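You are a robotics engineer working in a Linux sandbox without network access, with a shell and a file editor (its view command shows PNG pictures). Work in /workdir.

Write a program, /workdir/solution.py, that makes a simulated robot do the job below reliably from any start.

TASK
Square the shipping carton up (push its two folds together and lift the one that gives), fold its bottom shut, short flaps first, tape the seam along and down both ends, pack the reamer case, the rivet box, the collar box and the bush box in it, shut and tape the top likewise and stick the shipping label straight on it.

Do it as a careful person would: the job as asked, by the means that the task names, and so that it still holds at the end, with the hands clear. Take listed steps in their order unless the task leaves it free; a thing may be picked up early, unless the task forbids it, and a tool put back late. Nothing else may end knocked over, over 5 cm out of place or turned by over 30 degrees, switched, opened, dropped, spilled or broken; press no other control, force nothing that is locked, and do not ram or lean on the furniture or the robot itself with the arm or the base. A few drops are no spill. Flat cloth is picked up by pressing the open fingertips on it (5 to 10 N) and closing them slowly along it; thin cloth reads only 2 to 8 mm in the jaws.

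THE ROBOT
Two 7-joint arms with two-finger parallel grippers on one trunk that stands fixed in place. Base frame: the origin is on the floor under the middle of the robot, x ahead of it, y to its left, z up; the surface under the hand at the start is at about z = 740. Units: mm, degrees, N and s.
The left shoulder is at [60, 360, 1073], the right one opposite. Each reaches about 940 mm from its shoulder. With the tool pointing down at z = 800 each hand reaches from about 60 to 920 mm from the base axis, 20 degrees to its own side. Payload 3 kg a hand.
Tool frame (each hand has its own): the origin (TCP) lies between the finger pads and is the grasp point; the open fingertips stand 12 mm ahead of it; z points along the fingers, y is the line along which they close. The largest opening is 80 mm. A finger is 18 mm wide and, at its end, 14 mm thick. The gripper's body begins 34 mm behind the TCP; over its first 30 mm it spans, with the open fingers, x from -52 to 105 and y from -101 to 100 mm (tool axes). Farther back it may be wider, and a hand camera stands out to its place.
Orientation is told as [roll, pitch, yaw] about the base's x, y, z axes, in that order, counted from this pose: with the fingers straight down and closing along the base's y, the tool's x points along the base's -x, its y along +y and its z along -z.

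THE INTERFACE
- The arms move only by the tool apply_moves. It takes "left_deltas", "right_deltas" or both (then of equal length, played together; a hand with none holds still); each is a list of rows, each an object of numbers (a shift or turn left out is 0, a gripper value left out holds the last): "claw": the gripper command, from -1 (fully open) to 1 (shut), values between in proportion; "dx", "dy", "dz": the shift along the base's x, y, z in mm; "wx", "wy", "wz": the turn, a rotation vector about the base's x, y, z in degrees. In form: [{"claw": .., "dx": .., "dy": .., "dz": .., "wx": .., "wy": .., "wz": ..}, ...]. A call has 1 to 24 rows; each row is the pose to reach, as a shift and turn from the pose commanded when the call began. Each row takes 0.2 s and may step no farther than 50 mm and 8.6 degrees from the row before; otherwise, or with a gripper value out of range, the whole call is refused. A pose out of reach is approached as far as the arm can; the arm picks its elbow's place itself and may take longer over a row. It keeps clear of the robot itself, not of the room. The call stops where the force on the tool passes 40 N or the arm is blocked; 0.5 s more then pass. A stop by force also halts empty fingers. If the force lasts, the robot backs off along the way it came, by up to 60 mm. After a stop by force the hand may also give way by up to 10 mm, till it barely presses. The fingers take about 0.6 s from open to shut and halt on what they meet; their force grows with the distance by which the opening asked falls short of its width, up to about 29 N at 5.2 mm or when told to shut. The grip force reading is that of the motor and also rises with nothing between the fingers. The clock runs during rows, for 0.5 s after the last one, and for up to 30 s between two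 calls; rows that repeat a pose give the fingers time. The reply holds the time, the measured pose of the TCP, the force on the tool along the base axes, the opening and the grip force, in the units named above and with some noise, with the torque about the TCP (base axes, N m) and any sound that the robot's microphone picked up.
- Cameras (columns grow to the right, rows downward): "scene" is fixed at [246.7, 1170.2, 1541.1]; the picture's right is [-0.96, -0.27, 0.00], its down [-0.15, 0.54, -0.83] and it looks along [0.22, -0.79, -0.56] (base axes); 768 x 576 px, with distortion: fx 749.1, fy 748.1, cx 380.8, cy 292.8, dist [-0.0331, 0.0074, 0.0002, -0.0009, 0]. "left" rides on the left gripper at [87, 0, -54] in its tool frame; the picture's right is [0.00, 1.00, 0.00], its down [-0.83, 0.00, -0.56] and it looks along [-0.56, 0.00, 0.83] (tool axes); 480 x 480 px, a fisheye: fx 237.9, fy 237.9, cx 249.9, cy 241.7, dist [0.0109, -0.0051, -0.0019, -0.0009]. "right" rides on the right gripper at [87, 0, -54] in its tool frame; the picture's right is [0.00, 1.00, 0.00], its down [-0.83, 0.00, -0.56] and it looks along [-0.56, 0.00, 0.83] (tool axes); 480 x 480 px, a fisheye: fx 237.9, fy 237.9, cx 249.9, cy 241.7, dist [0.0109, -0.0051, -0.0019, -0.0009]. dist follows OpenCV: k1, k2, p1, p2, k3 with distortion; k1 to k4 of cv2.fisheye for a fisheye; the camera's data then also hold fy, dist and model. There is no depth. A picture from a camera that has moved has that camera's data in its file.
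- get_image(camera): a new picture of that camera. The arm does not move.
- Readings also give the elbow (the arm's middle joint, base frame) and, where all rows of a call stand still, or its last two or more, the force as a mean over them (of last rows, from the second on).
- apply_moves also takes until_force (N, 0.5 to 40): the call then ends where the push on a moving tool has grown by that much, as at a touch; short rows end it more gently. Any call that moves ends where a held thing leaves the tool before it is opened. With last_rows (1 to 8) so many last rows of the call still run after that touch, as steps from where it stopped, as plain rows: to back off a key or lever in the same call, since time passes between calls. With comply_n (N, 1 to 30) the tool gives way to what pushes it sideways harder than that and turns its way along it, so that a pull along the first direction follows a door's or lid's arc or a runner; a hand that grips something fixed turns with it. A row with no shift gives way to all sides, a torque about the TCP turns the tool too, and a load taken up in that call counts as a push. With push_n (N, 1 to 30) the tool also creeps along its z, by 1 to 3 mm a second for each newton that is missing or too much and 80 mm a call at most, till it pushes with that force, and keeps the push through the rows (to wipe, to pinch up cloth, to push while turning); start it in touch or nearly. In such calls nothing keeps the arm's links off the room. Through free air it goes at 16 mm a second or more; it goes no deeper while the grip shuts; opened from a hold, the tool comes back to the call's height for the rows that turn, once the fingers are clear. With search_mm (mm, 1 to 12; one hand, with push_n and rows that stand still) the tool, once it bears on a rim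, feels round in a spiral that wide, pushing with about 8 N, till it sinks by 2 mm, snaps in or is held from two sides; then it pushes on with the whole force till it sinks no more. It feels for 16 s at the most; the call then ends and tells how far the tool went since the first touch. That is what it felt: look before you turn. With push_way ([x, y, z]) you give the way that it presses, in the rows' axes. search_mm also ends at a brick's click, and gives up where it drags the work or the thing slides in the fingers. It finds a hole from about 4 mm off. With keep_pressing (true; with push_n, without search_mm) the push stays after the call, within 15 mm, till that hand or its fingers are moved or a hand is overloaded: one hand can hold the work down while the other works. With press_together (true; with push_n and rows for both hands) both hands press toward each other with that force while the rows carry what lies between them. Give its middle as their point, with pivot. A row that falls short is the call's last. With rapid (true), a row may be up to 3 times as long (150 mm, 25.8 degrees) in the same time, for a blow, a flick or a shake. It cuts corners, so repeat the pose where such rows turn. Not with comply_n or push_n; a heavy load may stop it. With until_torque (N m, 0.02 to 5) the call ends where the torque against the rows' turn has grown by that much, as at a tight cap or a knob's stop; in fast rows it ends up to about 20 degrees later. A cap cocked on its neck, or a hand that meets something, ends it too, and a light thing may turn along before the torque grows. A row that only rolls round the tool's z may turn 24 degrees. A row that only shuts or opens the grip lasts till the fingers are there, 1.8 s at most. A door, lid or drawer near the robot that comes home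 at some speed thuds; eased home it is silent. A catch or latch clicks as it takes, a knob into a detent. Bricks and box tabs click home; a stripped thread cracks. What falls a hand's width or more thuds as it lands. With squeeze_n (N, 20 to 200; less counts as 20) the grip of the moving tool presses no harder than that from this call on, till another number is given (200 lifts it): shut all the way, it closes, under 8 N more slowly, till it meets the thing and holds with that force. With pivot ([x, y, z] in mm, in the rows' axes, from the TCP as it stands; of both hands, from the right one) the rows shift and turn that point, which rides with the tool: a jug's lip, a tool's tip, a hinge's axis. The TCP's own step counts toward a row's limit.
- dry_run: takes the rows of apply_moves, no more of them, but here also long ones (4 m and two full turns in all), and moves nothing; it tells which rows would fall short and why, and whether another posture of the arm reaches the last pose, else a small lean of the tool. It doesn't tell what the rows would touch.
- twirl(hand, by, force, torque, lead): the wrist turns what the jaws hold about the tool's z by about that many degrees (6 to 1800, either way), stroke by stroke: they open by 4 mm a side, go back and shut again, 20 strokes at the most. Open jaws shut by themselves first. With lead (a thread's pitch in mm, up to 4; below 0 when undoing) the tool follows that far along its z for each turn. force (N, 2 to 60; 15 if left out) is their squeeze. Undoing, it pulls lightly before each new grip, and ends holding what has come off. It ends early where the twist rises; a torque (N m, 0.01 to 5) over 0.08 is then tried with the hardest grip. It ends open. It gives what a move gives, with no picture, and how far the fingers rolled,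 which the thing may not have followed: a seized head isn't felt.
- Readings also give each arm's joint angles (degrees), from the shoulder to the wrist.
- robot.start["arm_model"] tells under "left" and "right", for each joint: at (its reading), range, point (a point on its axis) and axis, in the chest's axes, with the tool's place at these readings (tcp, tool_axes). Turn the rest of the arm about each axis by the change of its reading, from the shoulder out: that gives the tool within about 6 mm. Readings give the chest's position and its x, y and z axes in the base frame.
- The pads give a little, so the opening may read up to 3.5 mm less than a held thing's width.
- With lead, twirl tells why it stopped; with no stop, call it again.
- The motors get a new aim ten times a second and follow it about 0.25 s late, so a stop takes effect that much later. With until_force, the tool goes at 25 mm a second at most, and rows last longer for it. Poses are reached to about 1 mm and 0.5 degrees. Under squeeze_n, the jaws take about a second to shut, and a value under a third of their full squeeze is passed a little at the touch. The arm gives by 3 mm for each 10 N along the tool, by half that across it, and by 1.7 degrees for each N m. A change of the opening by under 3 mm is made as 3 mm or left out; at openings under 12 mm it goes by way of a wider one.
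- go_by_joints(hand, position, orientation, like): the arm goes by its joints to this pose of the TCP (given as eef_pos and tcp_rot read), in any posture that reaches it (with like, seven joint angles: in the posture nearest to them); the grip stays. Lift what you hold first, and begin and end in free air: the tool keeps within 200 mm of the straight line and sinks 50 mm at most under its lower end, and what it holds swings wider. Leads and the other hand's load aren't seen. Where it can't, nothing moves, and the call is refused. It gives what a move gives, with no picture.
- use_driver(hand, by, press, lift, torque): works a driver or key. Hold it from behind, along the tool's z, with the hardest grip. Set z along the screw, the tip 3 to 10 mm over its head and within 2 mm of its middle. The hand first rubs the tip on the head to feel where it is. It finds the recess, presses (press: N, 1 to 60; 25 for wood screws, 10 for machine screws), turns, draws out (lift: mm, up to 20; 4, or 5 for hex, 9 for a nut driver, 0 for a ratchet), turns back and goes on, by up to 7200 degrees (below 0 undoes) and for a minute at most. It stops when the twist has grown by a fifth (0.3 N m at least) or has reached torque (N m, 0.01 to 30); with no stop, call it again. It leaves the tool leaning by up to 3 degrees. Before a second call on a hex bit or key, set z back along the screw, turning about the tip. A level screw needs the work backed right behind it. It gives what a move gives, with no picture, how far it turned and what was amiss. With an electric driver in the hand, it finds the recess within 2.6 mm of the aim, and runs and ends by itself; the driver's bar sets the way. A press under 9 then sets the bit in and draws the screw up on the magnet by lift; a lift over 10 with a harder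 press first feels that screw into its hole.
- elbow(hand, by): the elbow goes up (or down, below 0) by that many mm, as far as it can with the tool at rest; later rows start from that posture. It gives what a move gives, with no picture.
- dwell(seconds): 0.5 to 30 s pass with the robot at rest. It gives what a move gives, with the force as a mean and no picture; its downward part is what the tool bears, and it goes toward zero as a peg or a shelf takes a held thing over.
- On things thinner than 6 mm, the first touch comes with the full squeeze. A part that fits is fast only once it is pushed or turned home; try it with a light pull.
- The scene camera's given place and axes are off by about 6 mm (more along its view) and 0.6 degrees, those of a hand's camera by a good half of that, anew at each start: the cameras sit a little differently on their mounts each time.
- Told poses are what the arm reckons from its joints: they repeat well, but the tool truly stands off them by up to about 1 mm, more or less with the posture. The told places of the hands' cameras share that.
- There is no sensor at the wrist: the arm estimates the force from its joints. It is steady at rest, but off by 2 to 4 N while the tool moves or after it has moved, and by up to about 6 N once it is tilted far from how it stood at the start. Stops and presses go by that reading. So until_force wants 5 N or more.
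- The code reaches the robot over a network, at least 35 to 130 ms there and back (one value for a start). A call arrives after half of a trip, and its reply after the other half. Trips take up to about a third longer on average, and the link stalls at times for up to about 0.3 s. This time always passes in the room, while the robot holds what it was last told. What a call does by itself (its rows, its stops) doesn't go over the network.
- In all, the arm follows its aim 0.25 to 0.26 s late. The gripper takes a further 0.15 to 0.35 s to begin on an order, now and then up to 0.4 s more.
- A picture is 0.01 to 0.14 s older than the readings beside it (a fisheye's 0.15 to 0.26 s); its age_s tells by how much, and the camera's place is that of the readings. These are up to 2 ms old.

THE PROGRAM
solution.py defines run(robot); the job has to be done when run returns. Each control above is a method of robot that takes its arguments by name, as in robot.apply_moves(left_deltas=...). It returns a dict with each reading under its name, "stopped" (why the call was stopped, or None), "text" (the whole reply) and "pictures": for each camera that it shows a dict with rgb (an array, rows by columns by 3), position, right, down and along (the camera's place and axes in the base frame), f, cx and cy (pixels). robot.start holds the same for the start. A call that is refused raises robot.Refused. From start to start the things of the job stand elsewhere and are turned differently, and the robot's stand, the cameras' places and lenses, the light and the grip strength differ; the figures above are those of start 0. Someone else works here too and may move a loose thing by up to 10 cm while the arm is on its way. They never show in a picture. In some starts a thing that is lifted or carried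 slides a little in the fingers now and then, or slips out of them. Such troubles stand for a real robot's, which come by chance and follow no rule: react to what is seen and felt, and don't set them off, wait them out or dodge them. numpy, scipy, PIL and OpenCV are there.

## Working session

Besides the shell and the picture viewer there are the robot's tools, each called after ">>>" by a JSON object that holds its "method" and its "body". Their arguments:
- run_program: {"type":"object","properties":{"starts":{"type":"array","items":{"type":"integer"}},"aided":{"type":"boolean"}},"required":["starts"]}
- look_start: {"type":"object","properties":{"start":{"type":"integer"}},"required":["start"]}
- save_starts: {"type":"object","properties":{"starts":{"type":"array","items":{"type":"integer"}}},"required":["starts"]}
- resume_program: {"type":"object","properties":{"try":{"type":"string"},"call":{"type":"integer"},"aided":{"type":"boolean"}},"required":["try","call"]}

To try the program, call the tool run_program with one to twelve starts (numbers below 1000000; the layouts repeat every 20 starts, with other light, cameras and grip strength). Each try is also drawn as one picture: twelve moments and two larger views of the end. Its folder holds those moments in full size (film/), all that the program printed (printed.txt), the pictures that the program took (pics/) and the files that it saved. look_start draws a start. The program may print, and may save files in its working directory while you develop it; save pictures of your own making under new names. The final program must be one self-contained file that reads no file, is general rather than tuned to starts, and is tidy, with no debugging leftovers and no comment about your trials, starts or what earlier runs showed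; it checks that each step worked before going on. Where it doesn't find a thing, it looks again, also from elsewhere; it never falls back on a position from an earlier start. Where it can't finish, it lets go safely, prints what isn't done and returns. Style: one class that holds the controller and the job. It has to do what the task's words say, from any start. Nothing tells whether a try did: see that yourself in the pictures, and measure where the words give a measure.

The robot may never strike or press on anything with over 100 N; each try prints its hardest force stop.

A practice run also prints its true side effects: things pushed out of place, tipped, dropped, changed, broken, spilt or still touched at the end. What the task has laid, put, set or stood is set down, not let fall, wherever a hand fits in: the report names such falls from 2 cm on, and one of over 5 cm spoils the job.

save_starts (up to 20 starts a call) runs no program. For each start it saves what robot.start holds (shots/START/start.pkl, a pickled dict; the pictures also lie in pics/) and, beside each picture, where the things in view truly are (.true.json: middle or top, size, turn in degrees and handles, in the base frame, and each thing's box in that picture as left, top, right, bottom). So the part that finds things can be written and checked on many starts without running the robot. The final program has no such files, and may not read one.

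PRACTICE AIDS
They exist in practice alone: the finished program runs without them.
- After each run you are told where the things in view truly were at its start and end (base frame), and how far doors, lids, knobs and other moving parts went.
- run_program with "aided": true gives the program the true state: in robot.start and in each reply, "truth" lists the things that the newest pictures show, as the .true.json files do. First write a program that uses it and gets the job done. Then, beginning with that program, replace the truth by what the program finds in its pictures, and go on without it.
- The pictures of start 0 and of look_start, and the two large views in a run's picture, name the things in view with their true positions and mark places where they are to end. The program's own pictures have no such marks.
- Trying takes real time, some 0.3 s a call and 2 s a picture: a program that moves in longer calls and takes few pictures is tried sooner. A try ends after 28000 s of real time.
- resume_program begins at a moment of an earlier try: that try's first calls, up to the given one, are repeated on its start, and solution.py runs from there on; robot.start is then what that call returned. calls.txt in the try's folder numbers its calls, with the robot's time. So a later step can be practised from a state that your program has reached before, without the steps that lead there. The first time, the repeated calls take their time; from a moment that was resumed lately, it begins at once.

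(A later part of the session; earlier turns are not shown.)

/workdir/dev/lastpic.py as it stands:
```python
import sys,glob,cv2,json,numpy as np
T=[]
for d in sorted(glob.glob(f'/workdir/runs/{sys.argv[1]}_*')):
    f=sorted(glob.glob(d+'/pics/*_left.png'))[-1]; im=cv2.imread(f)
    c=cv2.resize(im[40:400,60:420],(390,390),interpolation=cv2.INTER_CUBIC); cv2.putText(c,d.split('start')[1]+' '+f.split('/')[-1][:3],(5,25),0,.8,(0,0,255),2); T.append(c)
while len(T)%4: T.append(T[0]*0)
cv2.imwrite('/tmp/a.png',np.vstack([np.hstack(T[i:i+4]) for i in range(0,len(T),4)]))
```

View /tmp/a.png

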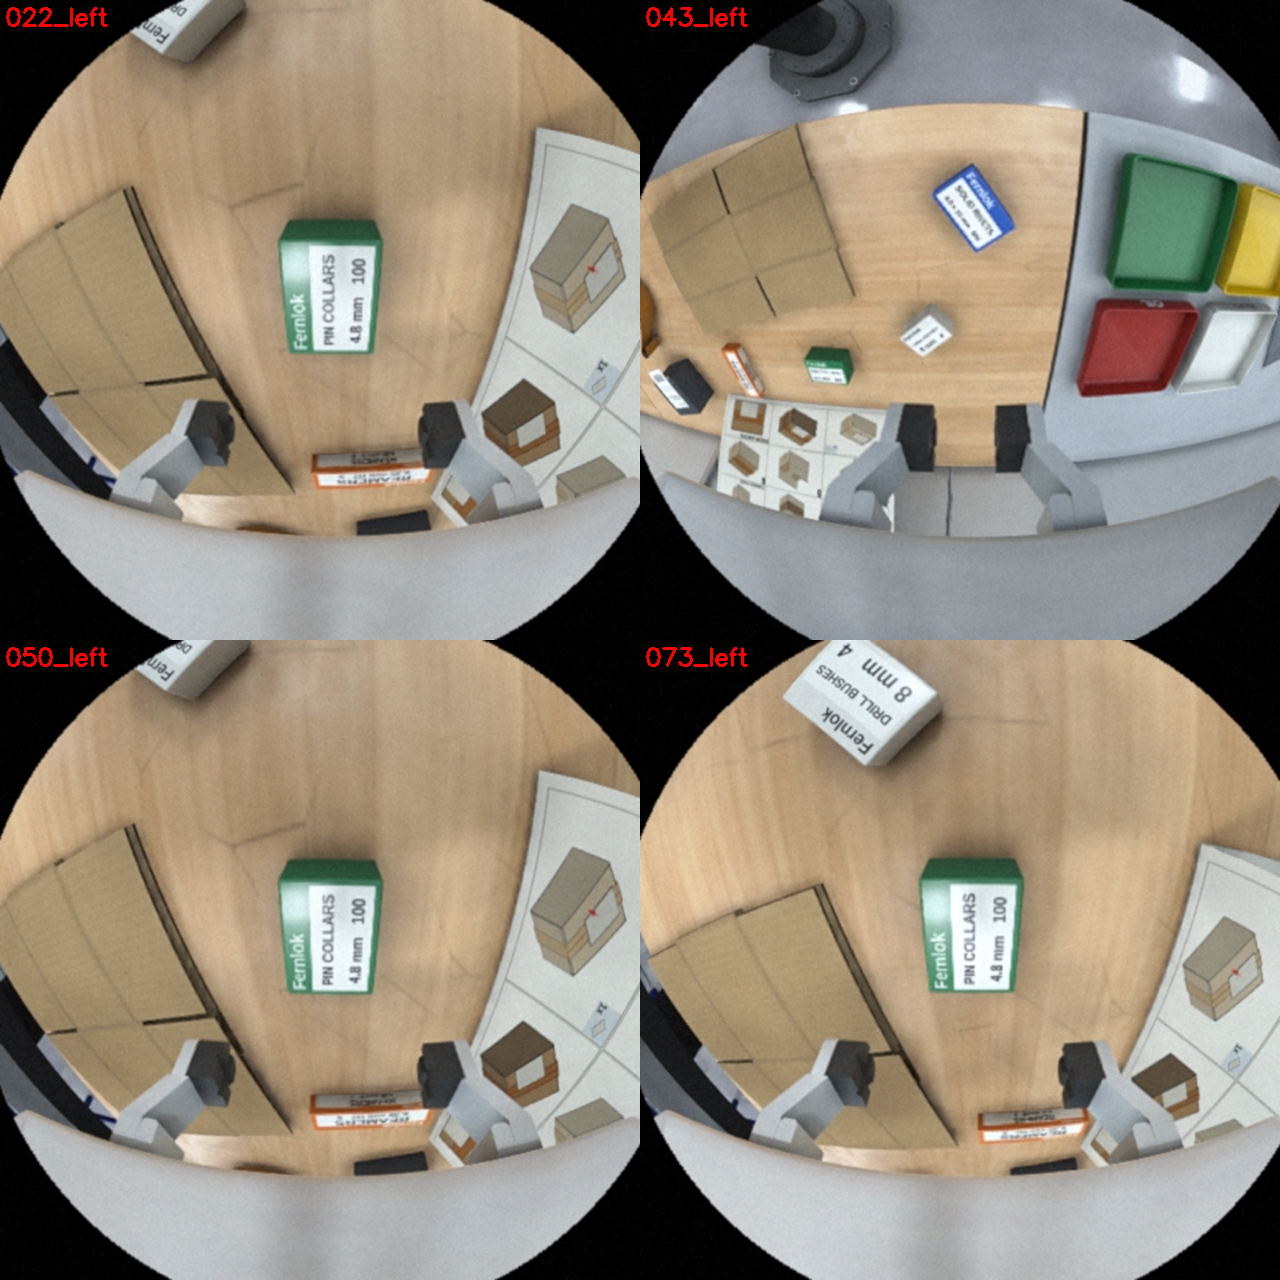

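>>> {"method": "run_program", "body": {"starts": [310,311,312,313,314,315,316,317,318,319]}}

```text
start 310: the program ran to its end; ended at 990 s after 468 calls; force stops 0; side effects: none; picture: runs/102_start310/film.png
truly, at the start (base frame, mm): reamer case middle [553.0, 458.0, 752.0], turned -26.0 degrees; shipping carton inside top [517.0, 10.0, 818.0], turned -138.0 degrees; rivet box middle [421.0, 272.0, 758.0], turned 112.0 degrees; collar box middle [565.0, 241.0, 758.0], turned 65.0 degrees; bush box middle [425.0, 373.0, 757.0], turned 178.0 degrees; shipping label middle [730.0, -305.0, 815.0], turned -105.0 degrees; shipping carton left top flap middle [627.0, -66.0, 748.0], turned to 0.0 degrees (shut 90.0, open 0.0); shipping carton front top flap middle [607.0, -90.0, 742.0], turned to 0.0 degrees (shut 90.0, open 0.0); shipping carton left wall middle [570.0, -3.0, 748.0], turned to 2.0 degrees (shut 90.0, open 0.0); shipping carton back top flap middle [496.0, -190.0, 751.0], turned to 0.0 degrees (shut 90.0, open 0.0); shipping carton back wall middle [436.0, -124.0, 751.0], turned to 178.0 degrees (shut 90.0, open 0.0); shipping carton right top flap middle [471.0, -207.0, 744.0], turned to -0.0 degrees (shut 90.0, open 0.0); shipping carton right wall middle [413.0, -144.0, 744.0], turned to 2.0 degrees (shut 90.0, open 0.0); shipping carton left bottom flap middle [513.0, 60.0, 748.0], turned to 0.0 degrees (shut 90.0, open 0.0); shipping carton front bottom flap middle [488.0, 42.0, 742.0], turned to 0.0 degrees (shut 90.0, open 0.0); shipping carton back bottom flap middle [376.0, -58.0, 751.0], turned to 0.0 degrees (shut 90.0, open 0.0)
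truly, at the end (base frame, mm): shipping carton middle [561.0, 134.0, 792.0], turned -1.0 degrees; shipping label middle [556.0, 94.0, 845.0], turned -89.0 degrees; red tape gun middle [506.0, -389.0, 769.0], turned 2.0 degrees; shipping carton front top flap middle [560.0, 96.0, 843.0], turned to 90.0 degrees (shut 90.0, open 0.0); shipping carton back top flap middle [561.0, 19.0, 843.0], turned to 89.7 degrees (shut 90.0, open 0.0); shipping carton back wall middle [561.0, -19.0, 792.0], turned to 90.7 degrees (shut 90.0, open 0.0); label feeder middle [755.0, -311.0, 777.0], turned -105.0 degrees; shipping carton left top flap middle [492.0, 58.0, 839.0], turned to 89.7 degrees (shut 90.0, open 0.0); shipping carton left wall middle [454.0, 58.0, 792.0], turned to 89.3 degrees (shut 90.0, open 0.0); shipping carton right top flap middle [629.0, 56.0, 839.0], turned to 89.7 degrees (shut 90.0, open 0.0); green tray middle [442.0, 703.0, 757.0], turned -90.0 degrees
truly, parts that move: shipping carton left top flap turns from 90 (shut) to 0 (open) degrees: 0 at the start, 0 to 100.1 on the way, 89.7 at the end; shipping carton front top flap turns from 90 (shut) to 0 (open) degrees: 0 at the start, -89.1 to 90.1 on the way, 90 at the end; shipping carton left wall turns from 90 (shut) to 0 (open) degrees: 2 at the start, 2 to 135 on the way, 89.3 at the end; shipping carton back top flap turns from 90 (shut) to 0 (open) degrees: 0 at the start, -88.9 to 90.1 on the way, 89.7 at the end; shipping carton back wall turns from 90 (shut) to 0 (open) degrees: 178 at the start, 45 to 178 on the way, 90.7 at the end; shipping carton right top flap turns from 90 (shut) to 0 (open) degrees: -0 at the start, -0.6 to 99.2 on the way, 89.7 at the end; shipping carton right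 wall turns from 90 (shut) to 0 (open) degrees: 2 at the start, 2 to 135 on the way, 89.3 at the end; shipping carton left bottom flap turns from 90 (shut) to 0 (open) degrees: 0 at the start, 0 to 101.5 on the way, 89.7 at the end
Trouble: the fingers missed the reamer case
Trouble: stopped in row 6 (right hand): the held thing left the tool
Trouble: stopped in row 7 (right hand): the held thing left the tool
The carton is packed, taped and labelled.

start 311: the program ran to its end; ended at 813 s after 374 calls; force stops 0; side effects: none; picture: runs/102_start311/film.png
truly, at the start (base frame, mm): shipping carton middle [616.0, -34.0, 742.0], turned -63.0 degrees; reamer case middle [616.0, 282.0, 752.0], turned -1.0 degrees; shipping carton inside top [577.0, -54.0, 818.0], turned -63.0 degrees; rivet box middle [434.0, 351.0, 758.0], turned -25.0 degrees; collar box middle [737.0, 242.0, 758.0], turned 79.0 degrees; bush box middle [646.0, 155.0, 757.0], turned -19.0 degrees; shipping label middle [801.0, -379.0, 815.0], turned -80.0 degrees; shipping carton front bottom flap middle [537.0, -74.0, 742.0], turned to 0.0 degrees (shut 90.0, open 0.0); shipping carton left bottom flap middle [527.0, -46.0, 748.0], turned to 0.0 degrees (shut 90.0, open 0.0); shipping carton back bottom flap middle [606.0, -207.0, 751.0], turned to 0.0 degrees (shut 90.0, open 0.0); shipping carton left wall middle [603.0, -7.0, 748.0], turned to 2.0 degrees (shut 90.0, open 0.0); shipping carton back wall middle [685.0, -167.0, 751.0], turned to 178.0 degrees (shut 90.0, open 0.0); shipping carton left top flap middle [678.0, 32.0, 748.0], turned to 0.0 degrees (shut 90.0, open 0.0); shipping carton front top flap middle [695.0, 7.0, 742.0], turned to 0.0 degrees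 (shut 90.0, open 0.0); shipping carton back top flap middle [764.0, -126.0, 751.0], turned to -0.0 degrees (shut 90.0, open 0.0)
truly, at the end (base frame, mm): shipping carton middle [559.0, 80.0, 792.0], turned -3.0 degrees; shipping label middle [558.0, 39.0, 845.0], turned -92.0 degrees; red tape gun middle [548.0, -506.0, 769.0], turned -12.0 degrees; shipping carton front top flap middle [557.0, 42.0, 843.0], turned to 90.0 degrees (shut 90.0, open 0.0); shipping carton back top flap middle [560.0, -35.0, 843.0], turned to 89.7 degrees (shut 90.0, open 0.0); shipping carton back wall middle [558.0, -74.0, 792.0], turned to 92.5 degrees (shut 90.0, open 0.0); shipping carton left top flap middle [490.0, 8.0, 839.0], turned to 89.7 degrees (shut 90.0, open 0.0); green tray middle [492.0, 603.0, 757.0], turned -90.0 degrees; shipping carton left wall middle [452.0, 8.0, 792.0], turned to 87.5 degrees (shut 90.0, open 0.0); shipping carton right top flap middle [627.0, -1.0, 839.0], turned to 89.7 degrees (shut 90.0, open 0.0)
truly, parts that move: shipping carton front bottom flap turns from 90 (shut) to 0 (open) degrees: 0 at the start, -89.5 to 90.1 on the way, 90 at the end; shipping carton left bottom flap turns from 90 (shut) to 0 (open) degrees: 0 at the start, 0 to 101.9 on the way, 89.7 at the end; shipping carton back bottom flap turns from 90 (shut) to 0 (open) degrees: 0 at the start, -89.4 to 90.1 on the way, 90 at the end; shipping carton left wall turns from 90 (shut) to 0 (open) degrees: 2 at the start, 2 to 134.8 on the way, 87.5 at the end; shipping carton back wall turns from 90 (shut) to 0 (open) degrees: 178 at the start, 45.2 to 178 on the way, 92.5 at the end; shipping carton left top flap turns from 90 (shut) to 0 (open) degrees: 0 at the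 start, -1.5 to 101.1 on the way, 89.7 at the end; shipping carton front top flap turns from 90 (shut) to 0 (open) degrees: 0 at the start, -88.7 to 90.1 on the way, 90 at the end; shipping carton back top flap turns from 90 (shut) to 0 (open) degrees: -0 at the start, -88.3 to 90.1 on the way, 89.7 at the end
The carton is packed, taped and labelled.

start 312: the program ran to its end; ended at 856 s after 404 calls; force stops 0; side effects: none; picture: runs/102_start312/film.png
truly, at the start (base frame, mm): shipping carton middle [587.0, -151.0, 742.0], turned -110.0 degrees; reamer case middle [460.0, 307.0, 752.0], turned 17.0 degrees; shipping carton inside top [545.0, -136.0, 818.0], turned -110.0 degrees; rivet box middle [497.0, 197.0, 758.0], turned -6.0 degrees; collar box middle [673.0, 75.0, 758.0], turned 141.0 degrees; bush box middle [352.0, -13.0, 757.0], turned 5.0 degrees; shipping label middle [737.0, -414.0, 815.0], turned -69.0 degrees; shipping carton back bottom flap middle [453.0, -262.0, 751.0], turned to 0.0 degrees (shut 90.0, open 0.0); shipping carton right bottom flap middle [446.0, -292.0, 744.0], turned to -0.0 degrees (shut 90.0, open 0.0); shipping carton back wall middle [536.0, -292.0, 751.0], turned to 178.0 degrees (shut 90.0, open 0.0); shipping carton right wall middle [526.0, -321.0, 744.0], turned to 2.0 degrees (shut 90.0, open 0.0); shipping carton front bottom flap middle [503.0, -121.0, 742.0], turned to 0.0 degrees (shut 90.0, open 0.0); shipping carton left bottom flap middle [517.0, -94.0, 748.0], turned to 0.0 degrees (shut 90.0, open 0.0); shipping carton back top flap middle [620.0, -322.0, 751.0], turned to 0.0 degrees (shut 90.0, open 0.0); shipping carton left wall middle [597.0, -122.0, 748.0], turned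 to 2.0 degrees (shut 90.0, open 0.0); shipping carton front top flap middle [670.0, -180.0, 742.0], turned to 0.0 degrees (shut 90.0, open 0.0)
truly, at the end (base frame, mm): shipping carton middle [559.0, 81.0, 792.0], turned -1.0 degrees; shipping label middle [567.0, 41.0, 845.0], turned -91.0 degrees; red tape gun middle [502.0, -503.0, 769.0], turned 0.0 degrees; shipping carton front top flap middle [559.0, 43.0, 843.0], turned to 90.0 degrees (shut 90.0, open 0.0); green tray middle [442.0, 553.0, 757.0], turned -90.0 degrees; shipping carton back top flap middle [561.0, -35.0, 843.0], turned to 89.7 degrees (shut 90.0, open 0.0); shipping carton back wall middle [561.0, -73.0, 792.0], turned to 91.5 degrees (shut 90.0, open 0.0); shipping carton left top flap middle [491.0, 6.0, 839.0], turned to 89.7 degrees (shut 90.0, open 0.0); label feeder middle [761.0, -404.0, 777.0], turned -69.0 degrees; red tray middle [647.0, 550.0, 757.0], turned -90.0 degrees; shipping carton left wall middle [453.0, 6.0, 792.0], turned to 88.5 degrees (shut 90.0, open 0.0); shipping carton right top flap middle [629.0, 2.0, 839.0], turned to 89.7 degrees (shut 90.0, open 0.0)
truly, parts that move: shipping carton back bottom flap turns from 90 (shut) to 0 (open) degrees: 0 at the start, -90.3 to 90.3 on the way, 90 at the end; shipping carton right bottom flap turns from 90 (shut) to 0 (open) degrees: -0 at the start, -0 to 102.7 on the way, 89.7 at the end; shipping carton back wall turns from 90 (shut) to 0 (open) degrees: 178 at the start, 45 to 178 on the way, 91.5 at the end; shipping carton right wall turns from 90 (shut) to 0 (open) degrees: 2 at the start, 2 to 135 on the way, 88.5 at the end; shipping carton front bottom flap turns from 90 (shut) to 0 (open) degrees: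 0 at the start, -89.7 to 90.3 on the way, 90 at the end; shipping carton left bottom flap turns from 90 (shut) to 0 (open) degrees: 0 at the start, 0 to 103.6 on the way, 89.7 at the end; shipping carton back top flap turns from 90 (shut) to 0 (open) degrees: 0 at the start, -89.6 to 90.1 on the way, 89.7 at the end; shipping carton left wall turns from 90 (shut) to 0 (open) degrees: 2 at the start, 2 to 135 on the way, 88.5 at the end
Trouble: stopped in row 3 (left hand): the held thing left the tool
The carton is packed, taped and labelled.

start 313: the program ran to its end; ended at 988 s after 472 calls; force stops 0; side effects: none; picture: runs/102_start313/film.png
truly, at the start (base frame, mm): shipping carton middle [522.0, 33.0, 742.0], turned -101.0 degrees; reamer case middle [537.0, 205.0, 752.0], turned 18.0 degrees; shipping carton inside top [478.0, 41.0, 818.0], turned -101.0 degrees; rivet box middle [309.0, 338.0, 758.0], turned -95.0 degrees; collar box middle [494.0, 333.0, 758.0], turned 39.0 degrees; bush box middle [392.0, 192.0, 757.0], turned 166.0 degrees; shipping label middle [685.0, -335.0, 815.0], turned -115.0 degrees; shipping carton back wall middle [494.0, -115.0, 751.0], turned to 178.0 degrees (shut 90.0, open 0.0); shipping carton back top flap middle [581.0, -131.0, 751.0], turned to 0.0 degrees (shut 90.0, open 0.0); shipping carton back bottom flap middle [406.0, -98.0, 751.0], turned to 0.0 degrees (shut 90.0, open 0.0); shipping carton front top flap middle [609.0, 16.0, 742.0], turned to 0.0 degrees (shut 90.0, open 0.0); red tape gun middle [412.0, -359.0, 769.0], turned 7.0 degrees; shipping carton left wall middle [527.0, 62.0, 748.0], turned to 2.0 degrees (shut 90.0, open 0.0); shipping carton front bottom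 flap middle [434.0, 49.0, 742.0], turned to 0.0 degrees (shut 90.0, open 0.0); shipping carton left top flap middle [611.0, 46.0, 748.0], turned to 0.0 degrees (shut 90.0, open 0.0); shipping carton left bottom flap middle [444.0, 78.0, 748.0], turned to 0.0 degrees (shut 90.0, open 0.0)
truly, at the end (base frame, mm): shipping carton middle [508.0, 129.0, 792.0], turned 0.0 degrees; shipping label middle [511.0, 87.0, 845.0], turned -89.0 degrees; red tape gun middle [411.0, -359.0, 769.0], turned 7.0 degrees; shipping carton front top flap middle [508.0, 91.0, 843.0], turned to 90.0 degrees (shut 90.0, open 0.0); label feeder middle [709.0, -346.0, 777.0], turned -115.0 degrees; shipping carton back top flap middle [513.0, 13.0, 843.0], turned to 89.7 degrees (shut 90.0, open 0.0); shipping carton back wall middle [513.0, -25.0, 792.0], turned to 92.4 degrees (shut 90.0, open 0.0); shipping carton left top flap middle [442.0, 54.0, 839.0], turned to 89.7 degrees (shut 90.0, open 0.0); red tray middle [547.0, 650.0, 757.0], turned -90.0 degrees; shipping carton right top flap middle [579.0, 50.0, 839.0], turned to 89.7 degrees (shut 90.0, open 0.0); green tray middle [342.0, 653.0, 757.0], turned -90.0 degrees; shipping carton left wall middle [403.0, 53.0, 792.0], turned to 87.6 degrees (shut 90.0, open 0.0)
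truly, parts that move: shipping carton back wall turns from 90 (shut) to 0 (open) degrees: 178 at the start, 45 to 178 on the way, 92.4 at the end; shipping carton back top flap turns from 90 (shut) to 0 (open) degrees: 0 at the start, -89.4 to 90.1 on the way, 89.7 at the end; shipping carton back bottom flap turns from 90 (shut) to 0 (open) degrees: 0 at the start, -90.7 to 90.3 on the way, 90 at the end; shipping carton front top flap turns from 90 (shut) to 0 (open) degrees: 0 at the start, -89.3 to 90.1 on the way, 90 at the end; shipping carton left wall turns from 90 (shut) to 0 (open) degrees: 2 at the start, 2 to 135 on the way, 87.6 at the end; shipping carton front bottom flap turns from 90 (shut) to 0 (open) degrees: 0 at the start, -90.3 to 90.3 on the way, 90 at the end; shipping carton left top flap turns from 90 (shut) to 0 (open) degrees: 0 at the start, 0 to 100.8 on the way, 89.7 at the end; shipping carton left bottom flap turns from 90 (shut) to 0 (open) degrees: 0 at the start, 0 to 103 on the way, 89.7 at the end
Trouble: stopped in row 3 (left hand): the held thing left the tool
Trouble: the fingers missed the collar box
Trouble: stopped in row 8 (left hand): the held thing left the tool
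Trouble: stopped in row 4 (left hand): the held thing left the tool
The carton is packed, taped and labelled.

start 314: the program ran to its end; ended at 881 s after 413 calls; force stops 0; side effects: none; picture: runs/102_start314/film.png
truly, at the start (base frame, mm): shipping carton middle [377.0, -59.0, 742.0], turned -89.0 degrees; reamer case middle [457.0, 288.0, 752.0], turned -137.0 degrees; shipping carton inside top [333.0, -60.0, 818.0], turned -89.0 degrees; rivet box middle [578.0, 226.0, 758.0], turned -101.0 degrees; collar box middle [308.0, 158.0, 758.0], turned -179.0 degrees; bush box middle [329.0, 259.0, 757.0], turned 126.0 degrees; shipping label middle [651.0, -352.0, 815.0], turned -121.0 degrees; shipping carton back top flap middle [469.0, -207.0, 751.0], turned to 0.0 degrees (shut 90.0, open 0.0); shipping carton front top flap middle [466.0, -58.0, 742.0], turned to 0.0 degrees (shut 90.0, open 0.0); shipping carton left top flap middle [462.0, -28.0, 748.0], turned to 0.0 degrees (shut 90.0, open 0.0); shipping carton back wall middle [380.0, -209.0, 751.0], turned to 178.0 degrees (shut 90.0, open 0.0); shipping carton left wall middle [377.0, -29.0, 748.0], turned to 2.0 degrees (shut 90.0, open 0.0); shipping carton back bottom flap middle [291.0, -210.0, 751.0], turned to 0.0 degrees (shut 90.0, open 0.0); leaflet middle [734.0, 62.0, 873.0], turned -91.0 degrees; label feeder middle [674.0, -366.0, 777.0], turned -121.0 degrees; shipping carton front bottom flap middle [289.0, -60.0, 742.0], turned to 0.0 degrees (shut 90.0, open 0.0)
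truly, at the end (base frame, mm): shipping carton middle [477.0, 151.0, 792.0], turned -2.0 degrees; shipping label middle [480.0, 111.0, 845.0], turned -91.0 degrees; red tape gun middle [410.0, -430.0, 769.0], turned 13.0 degrees; label feeder middle [674.0, -366.0, 777.0], turned -121.0 degrees; shipping carton front top flap middle [476.0, 112.0, 843.0], turned to 90.2 degrees (shut 90.0, open 0.0); red tray middle [547.0, 600.0, 757.0], turned -90.0 degrees; shipping carton back top flap middle [478.0, 35.0, 843.0], turned to 89.9 degrees (shut 90.0, open 0.0); shipping carton back wall middle [477.0, -3.0, 792.0], turned to 92.0 degrees (shut 90.0, open 0.0); green tray middle [342.0, 603.0, 757.0], turned -90.0 degrees; shipping carton left top flap middle [409.0, 77.0, 839.0], turned to 89.9 degrees (shut 90.0, open 0.0); shipping carton right top flap middle [546.0, 70.0, 839.0], turned to 89.9 degrees (shut 90.0, open 0.0); shipping carton left wall middle [370.0, 77.0, 792.0], turned to 88.0 degrees (shut 90.0, open 0.0); shipping carton right wall middle [584.0, 70.0, 792.0], turned to 88.0 degrees (shut 90.0, open 0.0)
truly, parts that move: shipping carton back top flap turns from 90 (shut) to 0 (open) degrees: 0 at the start, -88.6 to 90.3 on the way, 89.9 at the end; shipping carton front top flap turns from 90 (shut) to 0 (open) degrees: 0 at the start, -88.6 to 90.3 on the way, 90.2 at the end; shipping carton left top flap turns from 90 (shut) to 0 (open) degrees: 0 at the start, 0 to 99.5 on the way, 89.9 at the end; shipping carton back wall turns from 90 (shut) to 0 (open) degrees: 178 at the start, 45.3 to 178 on the way, 92 at the end; shipping carton left wall turns from 90 (shut) to 0 (open) degrees: 2 at the start, 2 to 134.7 on the way, 88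 at the end; shipping carton back bottom flap turns from 90 (shut) to 0 (open) degrees: 0 at the start, -89.9 to 90.3 on the way, 90 at the end; shipping carton front bottom flap turns from 90 (shut) to 0 (open) degrees: 0 at the start, -90.2 to 90.3 on the way, 90 at the end; shipping carton left bottom flap turns from 90 (shut) to 0 (open) degrees: 0 at the start, 0 to 102.2 on the way, 89.7 at the end
Trouble: the fingers did not close on the bush box
The carton is packed, taped and labelled.

start 315: the program ran to its end; ended at 836 s after 384 calls; force stops 0; side effects: none; picture: runs/102_start315/film.png
truly, at the start (base frame, mm): shipping carton middle [402.0, 20.0, 742.0], turned -90.0 degrees; reamer case middle [606.0, 31.0, 752.0], turned -27.0 degrees; shipping carton inside top [357.0, 20.0, 818.0], turned -90.0 degrees; rivet box middle [355.0, 185.0, 758.0], turned -12.0 degrees; collar box middle [431.0, 399.0, 758.0], turned -66.0 degrees; bush box middle [553.0, 153.0, 757.0], turned 5.0 degrees; shipping label middle [627.0, -335.0, 815.0], turned -90.0 degrees; label feeder middle [653.0, -335.0, 777.0], turned -90.0 degrees; shipping carton back top flap middle [491.0, -130.0, 751.0], turned to 0.0 degrees (shut 90.0, open 0.0); shipping carton back wall middle [402.0, -130.0, 751.0], turned to 178.0 degrees (shut 90.0, open 0.0); red tape gun middle [411.0, -425.0, 769.0], turned 0.0 degrees; leaflet middle [781.0, 15.0, 873.0], turned -90.0 degrees; shipping carton front top flap middle [491.0, 20.0, 742.0], turned to 0.0 degrees (shut 90.0, open 0.0); shipping carton back bottom flap middle [313.0, -130.0, 751.0], turned to 0.0 degrees (shut 90.0, open 0.0); shipping carton left top flap middle [487.0, 50.0, 748.0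], turned to 0.0 degrees (shut 90.0, open 0.0); shipping carton left wall middle [402.0, 50.0, 748.0], turned to 2.0 degrees (shut 90.0, open 0.0)
truly, at the end (base frame, mm): shipping carton middle [523.0, 119.0, 792.0], turned -1.0 degrees; shipping label middle [526.0, 80.0, 845.0], turned -91.0 degrees; red tape gun middle [408.0, -425.0, 769.0], turned 0.0 degrees; label feeder middle [653.0, -335.0, 777.0], turned -90.0 degrees; shipping carton front top flap middle [522.0, 81.0, 843.0], turned to 90.0 degrees (shut 90.0, open 0.0); shipping carton back top flap middle [524.0, 4.0, 843.0], turned to 89.7 degrees (shut 90.0, open 0.0); shipping carton back wall middle [523.0, -34.0, 792.0], turned to 91.6 degrees (shut 90.0, open 0.0); shipping carton left top flap middle [454.0, 45.0, 839.0], turned to 89.7 degrees (shut 90.0, open 0.0); red tray middle [547.0, 650.0, 757.0], turned -90.0 degrees; shipping carton right top flap middle [591.0, 40.0, 839.0], turned to 89.7 degrees (shut 90.0, open 0.0); shipping carton left wall middle [416.0, 45.0, 792.0], turned to 88.4 degrees (shut 90.0, open 0.0); green tray middle [342.0, 653.0, 757.0], turned -90.0 degrees
truly, parts that move: shipping carton back top flap turns from 90 (shut) to 0 (open) degrees: 0 at the start, -88.8 to 90.1 on the way, 89.7 at the end; shipping carton back wall turns from 90 (shut) to 0 (open) degrees: 178 at the start, 45.2 to 178 on the way, 91.6 at the end; shipping carton front top flap turns from 90 (shut) to 0 (open) degrees: 0 at the start, -89.2 to 90.1 on the way, 90 at the end; shipping carton back bottom flap turns from 90 (shut) to 0 (open) degrees: 0 at the start, -90.5 to 90.3 on the way, 90 at the end; shipping carton left top flap turns from 90 (shut) to 0 (open) degrees: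 0 at the start, 0 to 102.5 on the way, 89.7 at the end; shipping carton left wall turns from 90 (shut) to 0 (open) degrees: 2 at the start, 2 to 134.8 on the way, 88.4 at the end; shipping carton left bottom flap turns from 90 (shut) to 0 (open) degrees: 0 at the start, 0 to 102.3 on the way, 89.7 at the end; shipping carton right wall turns from 90 (shut) to 0 (open) degrees: 2 at the start, 2 to 134.8 on the way, 88.4 at the end
The carton is packed, taped and labelled.

start 316: the program ran to its end; ended at 820 s after 385 calls; force stops 0; side effects: none; picture: runs/102_start316/film.png
truly, at the start (base frame, mm): shipping carton middle [502.0, -30.0, 742.0], turned -90.0 degrees; reamer case middle [722.0, -3.0, 752.0], turned -104.0 degrees; shipping carton inside top [457.0, -30.0, 818.0], turned -90.0 degrees; rivet box middle [564.0, 312.0, 758.0], turned -18.0 degrees; collar box middle [654.0, 226.0, 758.0], turned -5.0 degrees; bush box middle [416.0, 327.0, 757.0], turned -97.0 degrees; shipping label middle [727.0, -385.0, 815.0], turned -90.0 degrees; shipping carton back top flap middle [591.0, -180.0, 751.0], turned to 0.0 degrees (shut 90.0, open 0.0); shipping carton right top flap middle [587.0, -210.0, 744.0], turned to -0.0 degrees (shut 90.0, open 0.0); shipping carton back wall middle [502.0, -180.0, 751.0], turned to 178.0 degrees (shut 90.0, open 0.0); shipping carton right wall middle [502.0, -210.0, 744.0], turned to 2.0 degrees (shut 90.0, open 0.0); shipping carton front top flap middle [591.0, -30.0, 742.0], turned to 0.0 degrees (shut 90.0, open 0.0); shipping carton left top flap middle [587.0, 0.0, 748.0], turned to 0.0 degrees (shut 90.0, open 0.0); label feeder middle [753.0, -385.0, 777.0], turned -90.0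 degrees; leaflet middle [881.0, -35.0, 873.0], turned -90.0 degrees; shipping carton back bottom flap middle [413.0, -180.0, 751.0], turned to 0.0 degrees (shut 90.0, open 0.0)
truly, at the end (base frame, mm): shipping carton middle [559.0, 80.0, 792.0], turned -2.0 degrees; shipping label middle [561.0, 40.0, 845.0], turned -91.0 degrees; red tape gun middle [510.0, -474.0, 769.0], turned 0.0 degrees; shipping carton front top flap middle [558.0, 42.0, 843.0], turned to 90.0 degrees (shut 90.0, open 0.0); shipping carton back top flap middle [562.0, -36.0, 843.0], turned to 89.7 degrees (shut 90.0, open 0.0); shipping carton back wall middle [561.0, -74.0, 792.0], turned to 92.4 degrees (shut 90.0, open 0.0); label feeder middle [753.0, -385.0, 777.0], turned -90.0 degrees; shipping carton left top flap middle [492.0, 6.0, 839.0], turned to 89.7 degrees (shut 90.0, open 0.0); green tray middle [442.0, 603.0, 757.0], turned -90.0 degrees; shipping carton left wall middle [453.0, 6.0, 792.0], turned to 87.6 degrees (shut 90.0, open 0.0); shipping carton right top flap middle [629.0, 0.0, 839.0], turned to 89.7 degrees (shut 90.0, open 0.0); red tray middle [647.0, 600.0, 757.0], turned -90.0 degrees; shipping carton back bottom flap middle [562.0, -36.0, 742.0], turned to 90.0 degrees (shut 90.0, open 0.0)
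truly, parts that move: shipping carton back top flap turns from 90 (shut) to 0 (open) degrees: 0 at the start, -88.3 to 90 on the way, 89.7 at the end; shipping carton right top flap turns from 90 (shut) to 0 (open) degrees: -0 at the start, -0.2 to 97.2 on the way, 89.7 at the end; shipping carton back wall turns from 90 (shut) to 0 (open) degrees: 178 at the start, 45 to 178 on the way, 92.4 at the end; shipping carton right wall turns from 90 (shut) to 0 (open) degrees: 2 at the start, 2 to 135 on the way, 87.6 at the end; shipping carton front top flap turns from 90 (shut) to 0 (open) degrees: 0 at the start, -89 to 90 on the way, 90 at the end; shipping carton left top flap turns from 90 (shut) to 0 (open) degrees: 0 at the start, -0.3 to 99.4 on the way, 89.7 at the end; shipping carton back bottom flap turns from 90 (shut) to 0 (open) degrees: 0 at the start, -89.5 to 90.2 on the way, 90 at the end; shipping carton right bottom flap turns from 90 (shut) to 0 (open) degrees: -0 at the start, -0 to 103.1 on the way, 89.7 at the end
The carton is packed, taped and labelled.

start 317: the program ran to its end; ended at 1034 s after 498 calls; force stops 0; side effects: none; picture: runs/102_start317/film.png
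truly, at the start (base frame, mm): shipping carton middle [488.0, -132.0, 742.0], turned -110.0 degrees; reamer case middle [564.0, 84.0, 752.0], turned -72.0 degrees; shipping carton inside top [446.0, -117.0, 818.0], turned -110.0 degrees; rivet box middle [341.0, 49.0, 758.0], turned 167.0 degrees; collar box middle [389.0, 264.0, 758.0], turned -48.0 degrees; bush box middle [541.0, 223.0, 757.0], turned 17.0 degrees; shipping label middle [672.0, -452.0, 815.0], turned -80.0 degrees; shipping carton back top flap middle [522.0, -303.0, 751.0], turned to 0.0 degrees (shut 90.0, open 0.0); shipping carton back wall middle [438.0, -273.0, 751.0], turned to 178.0 degrees (shut 90.0, open 0.0); shipping carton back bottom flap middle [355.0, -243.0, 751.0], turned to 0.0 degrees (shut 90.0, open 0.0); red tape gun middle [392.0, -500.0, 769.0], turned 7.0 degrees; shipping carton front top flap middle [572.0, -162.0, 742.0], turned to 0.0 degrees (shut 90.0, open 0.0); shipping carton left top flap middle [579.0, -132.0, 748.0], turned to 0.0 degrees (shut 90.0, open 0.0); shipping carton left wall middle [499.0, -103.0, 748.0], turned to 2.0 degrees (shut 90.0, open 0.0); label feeder middle [698.0, -448.0, 777.0], turned -80.0 degrees; shipping carton front bottom flap middle [405.0, -102.0, 742.0], turned to 0.0 degrees (shut 90.0, open 0.0)
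truly, at the end (base frame, mm): shipping carton middle [475.0, 146.0, 792.0], turned -2.0 degrees; reamer case middle [482.0, 175.0, 752.0], turned 179.0 degrees; shipping carton inside top [473.0, 69.0, 748.0], turned -2.0 degrees; rivet box middle [709.0, 348.0, 758.0], turned -180.0 degrees; collar box middle [473.0, 42.0, 764.0], turned 0.0 degrees; bush box middle [476.0, 98.0, 761.0], turned 179.0 degrees; shipping label middle [672.0, -452.0, 815.0], turned -80.0 degrees; shipping carton back top flap middle [477.0, -36.0, 868.0], turned to -48.7 degrees (shut 90.0, open 0.0); shipping carton front top flap middle [476.0, 175.0, 868.0], turned to -49.2 degrees (shut 90.0, open 0.0); red tray middle [547.0, 550.0, 757.0], turned -90.0 degrees; green tray middle [342.0, 553.0, 757.0], turned -90.0 degrees; red tape gun middle [390.0, -497.0, 769.0], turned 8.0 degrees; shipping carton back wall middle [477.0, -8.0, 792.0], turned to 92.6 degrees (shut 90.0, open 0.0); shipping carton right top flap middle [583.0, 67.0, 877.0], turned to 0.1 degrees (shut 90.0, open 0.0); label feeder middle [698.0, -448.0, 777.0], turned -80.0 degrees; shipping carton left top flap middle [368.0, 72.0, 877.0], turned to -1.5 degrees (shut 90.0, open 0.0)
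truly, parts that move: shipping carton back top flap turns from 90 (shut) to 0 (open) degrees: 0 at the start, -89 to 1.3 on the way, -48.7 at the end; shipping carton back wall turns from 90 (shut) to 0 (open) degrees: 178 at the start, 45.4 to 178 on the way, 92.6 at the end; shipping carton back bottom flap turns from 90 (shut) to 0 (open) degrees: 0 at the start, -90 to 90.3 on the way, 90 at the end; shipping carton front top flap turns from 90 (shut) to 0 (open) degrees: 0 at the start, -89.7 to 2.5 on the way, -49.2 at the end; shipping carton left top flap turns from 90 (shut) to 0 (open) degrees: 0 at the start, -1.9 to 0.3 on the way, -1.5 at the end; shipping carton left wall turns from 90 (shut) to 0 (open) degrees: 2 at the start, 2 to 134.6 on the way, 87.4 at the end; shipping carton front bottom flap turns from 90 (shut) to 0 (open) degrees: 0 at the start, -90.4 to 90.3 on the way, 90.1 at the end; shipping carton left bottom flap turns from 90 (shut) to 0 (open) degrees: 0 at the start, 0 to 102.4 on the way, 89.8 at the end
Trouble: stopped in row 8 (left hand): the held thing left the tool
Trouble: stopped in row 9 (right hand): the held thing left the tool
Trouble: stopped in row 18 (left hand): the held thing left the tool
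Trouble: stopped in row 8 (left hand): the held thing left the tool
Trouble: there is no room to get at the reamer case
Trouble: there is no room to get at the reamer case
Trouble: there is no room to get at the reamer case
Trouble: there is no room to get at the reamer case
Trouble: there is no room to get at the reamer case
Not done: pack the reamer case; pack the rivet box; shut the top; tape the top; stick the label on

start 318: the program ran to its end; ended at 862 s after 386 calls; force stops 0; side effects: none; picture: runs/102_start318/film.png
truly, at the start (base frame, mm): shipping carton middle [414.0, -50.0, 742.0], turned -104.0 degrees; reamer case middle [625.0, -40.0, 752.0], turned -93.0 degrees; shipping carton inside top [371.0, -39.0, 818.0], turned -104.0 degrees; rivet box middle [544.0, 151.0, 758.0], turned -99.0 degrees; collar box middle [365.0, 202.0, 758.0], turned 81.0 degrees; bush box middle [469.0, 248.0, 757.0], turned -94.0 degrees; shipping label middle [646.0, -398.0, 815.0], turned -59.0 degrees; shipping carton back top flap middle [464.0, -217.0, 751.0], turned to 0.0 degrees (shut 90.0, open 0.0); shipping carton back wall middle [378.0, -195.0, 751.0], turned to 178.0 degrees (shut 90.0, open 0.0); red tape gun middle [391.0, -455.0, 769.0], turned -4.0 degrees; label feeder middle [669.0, -385.0, 777.0], turned -59.0 degrees; shipping carton front top flap middle [500.0, -71.0, 742.0], turned to 0.0 degrees (shut 90.0, open 0.0); shipping carton back bottom flap middle [292.0, -174.0, 751.0], turned to 0.0 degrees (shut 90.0, open 0.0); shipping carton left top flap middle [504.0, -41.0, 748.0], turned to 0.0 degrees (shut 90.0, open 0.0); shipping carton left wall middle [421.0, -20.0, 748.0], turned to 2.0 degrees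 (shut 90.0, open 0.0); shipping carton left bottom flap middle [339.0, 0.0, 748.0], turned to 0.0 degrees (shut 90.0, open 0.0)
truly, at the end (base frame, mm): shipping carton middle [529.0, 113.0, 792.0], turned -1.0 degrees; shipping label middle [530.0, 72.0, 845.0], turned -90.0 degrees; red tape gun middle [387.0, -454.0, 769.0], turned -3.0 degrees; label feeder middle [669.0, -385.0, 777.0], turned -59.0 degrees; shipping carton front top flap middle [528.0, 75.0, 843.0], turned to 90.2 degrees (shut 90.0, open 0.0); shipping carton back top flap middle [533.0, -3.0, 843.0], turned to 89.9 degrees (shut 90.0, open 0.0); shipping carton back wall middle [532.0, -41.0, 792.0], turned to 92.5 degrees (shut 90.0, open 0.0); red tray middle [547.0, 600.0, 757.0], turned -90.0 degrees; shipping carton left top flap middle [462.0, 39.0, 839.0], turned to 89.9 degrees (shut 90.0, open 0.0); shipping carton right top flap middle [599.0, 33.0, 839.0], turned to 89.9 degrees (shut 90.0, open 0.0); shipping carton left wall middle [424.0, 38.0, 792.0], turned to 87.5 degrees (shut 90.0, open 0.0)
truly, parts that move: shipping carton back top flap turns from 90 (shut) to 0 (open) degrees: 0 at the start, -89 to 90.3 on the way, 89.9 at the end; shipping carton back wall turns from 90 (shut) to 0 (open) degrees: 178 at the start, 45.1 to 178 on the way, 92.5 at the end; shipping carton front top flap turns from 90 (shut) to 0 (open) degrees: 0 at the start, -89 to 90.3 on the way, 90.2 at the end; shipping carton back bottom flap turns from 90 (shut) to 0 (open) degrees: 0 at the start, -89.9 to 90.3 on the way, 90 at the end; shipping carton left top flap turns from 90 (shut) to 0 (open) degrees: 0 at the start, -1.5 to 101.2 on the way, 89.9 at the end; shipping carton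 left wall turns from 90 (shut) to 0 (open) degrees: 2 at the start, 2 to 134.9 on the way, 87.5 at the end; shipping carton left bottom flap turns from 90 (shut) to 0 (open) degrees: 0 at the start, 0 to 102.1 on the way, 89.7 at the end; shipping carton front bottom flap turns from 90 (shut) to 0 (open) degrees: 0 at the start, -89.8 to 90.3 on the way, 90 at the end
The carton is packed, taped and labelled.

start 319: the program ran to its end; ended at 804 s after 355 calls; force stops 0; side effects: none; picture: runs/102_start319/film.png
truly, at the start (base frame, mm): shipping carton middle [424.0, 18.0, 742.0], turned -74.0 degrees; reamer case middle [582.0, 239.0, 752.0], turned -124.0 degrees; shipping carton inside top [381.0, 6.0, 818.0], turned -74.0 degrees; rivet box middle [332.0, 197.0, 758.0], turned -38.0 degrees; collar box middle [526.0, 371.0, 758.0], turned -50.0 degrees; bush box middle [339.0, 395.0, 757.0], turned 139.0 degrees; shipping label middle [698.0, -368.0, 815.0], turned -98.0 degrees; shipping carton back top flap middle [550.0, -102.0, 751.0], turned to 0.0 degrees (shut 90.0, open 0.0); leaflet middle [800.0, 27.0, 873.0], turned -98.0 degrees; shipping carton back wall middle [464.0, -126.0, 751.0], turned to 178.0 degrees (shut 90.0, open 0.0); label feeder middle [724.0, -372.0, 777.0], turned -98.0 degrees; shipping carton front top flap middle [509.0, 42.0, 742.0], turned to 0.0 degrees (shut 90.0, open 0.0); shipping carton back bottom flap middle [379.0, -150.0, 751.0], turned to 0.0 degrees (shut 90.0, open 0.0); shipping carton left top flap middle [498.0, 70.0, 748.0], turned to 0.0 degrees (shut 90.0, open 0.0); red tape gun middle [442.0, -398.0, 769.0], turned -5.0 degrees; shipping carton left wall middle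 [416.0, 47.0, 748.0], turned to 2.0 degrees (shut 90.0, open 0.0)
truly, at the end (base frame, mm): shipping carton middle [521.0, 122.0, 792.0], turned -2.0 degrees; shipping label middle [526.0, 82.0, 845.0], turned -92.0 degrees; red tape gun middle [440.0, -396.0, 769.0], turned -4.0 degrees; shipping carton front top flap middle [520.0, 84.0, 843.0], turned to 90.1 degrees (shut 90.0, open 0.0); shipping carton back top flap middle [523.0, 7.0, 843.0], turned to 89.9 degrees (shut 90.0, open 0.0); shipping carton back wall middle [522.0, -31.0, 792.0], turned to 92.5 degrees (shut 90.0, open 0.0); label feeder middle [723.0, -372.0, 777.0], turned -98.0 degrees; shipping carton left top flap middle [453.0, 50.0, 839.0], turned to 89.8 degrees (shut 90.0, open 0.0); shipping carton right top flap middle [590.0, 42.0, 839.0], turned to 89.8 degrees (shut 90.0, open 0.0); green tray middle [392.0, 653.0, 757.0], turned -90.0 degrees; red tray middle [597.0, 650.0, 757.0], turned -90.0 degrees; shipping carton left wall middle [415.0, 49.0, 792.0], turned to 87.5 degrees (shut 90.0, open 0.0)
truly, parts that move: shipping carton back top flap turns from 90 (shut) to 0 (open) degrees: 0 at the start, -88.4 to 90.2 on the way, 89.9 at the end; shipping carton back wall turns from 90 (shut) to 0 (open) degrees: 178 at the start, 45.1 to 178 on the way, 92.5 at the end; shipping carton front top flap turns from 90 (shut) to 0 (open) degrees: 0 at the start, -89.4 to 90.2 on the way, 90.1 at the end; shipping carton back bottom flap turns from 90 (shut) to 0 (open) degrees: 0 at the start, -90.2 to 90.3 on the way, 90 at the end; shipping carton left top flap turns from 90 (shut) to 0 (open) degrees: 0 at the start, -0.3 to 100.9 on the way, 89.8 at the end; shipping carton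 left wall turns from 90 (shut) to 0 (open) degrees: 2 at the start, 2 to 134.9 on the way, 87.5 at the end; shipping carton left bottom flap turns from 90 (shut) to 0 (open) degrees: 0 at the start, 0 to 101.3 on the way, 89.7 at the end; shipping carton right wall turns from 90 (shut) to 0 (open) degrees: 2 at the start, 2 to 134.9 on the way, 87.5 at the end
The carton is packed, taped and labelled.
```

```bash
cd /workdir; python3 dev/lastpic.py 102; ls runs/102_start317/pics | grep png | tail -45 | tr '\n' ' '; awk '$4=="dwell"' runs/102_start317/calls.txt | tr '\n' ';'
```

```text
390_left.png 400_left.png 403_left.png 405_left.png 406_right.png 409_left.png 410_right.png 412_left.png 413_right.png 416_left.png 434_left.png 435_right.png 438_left.png 440_left.png 441_right.png 443_left.png 444_right.png 458_left.png 459_right.png 462_left.png 464_left.png 465_right.png 467_left.png 468_right.png 482_left.png 483_right.png 486_left.png 488_left.png 489_right.png 491_left.png 492_right.png 506_left.png 507_right.png 510_left.png 512_left.png 513_right.png 515_left.png 516_right.png 530_left.png 531_right.png 534_left.png 536_left.png 537_right.png 539_left.png 540_right.png 47 85.5 s dwell;109 221.7 s dwell;160 338.1 s dwell;175 365.6 s dwell;223 450.6 s dwell;234 474.8 s dwell;306 632.0 s dwell;375 780.3 s dwell;398 828.6 s dwell;421 877.0 s dwell;444 925.2 s dwell;467 972.8 s dwell;490 1022.8 s dwell;
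```

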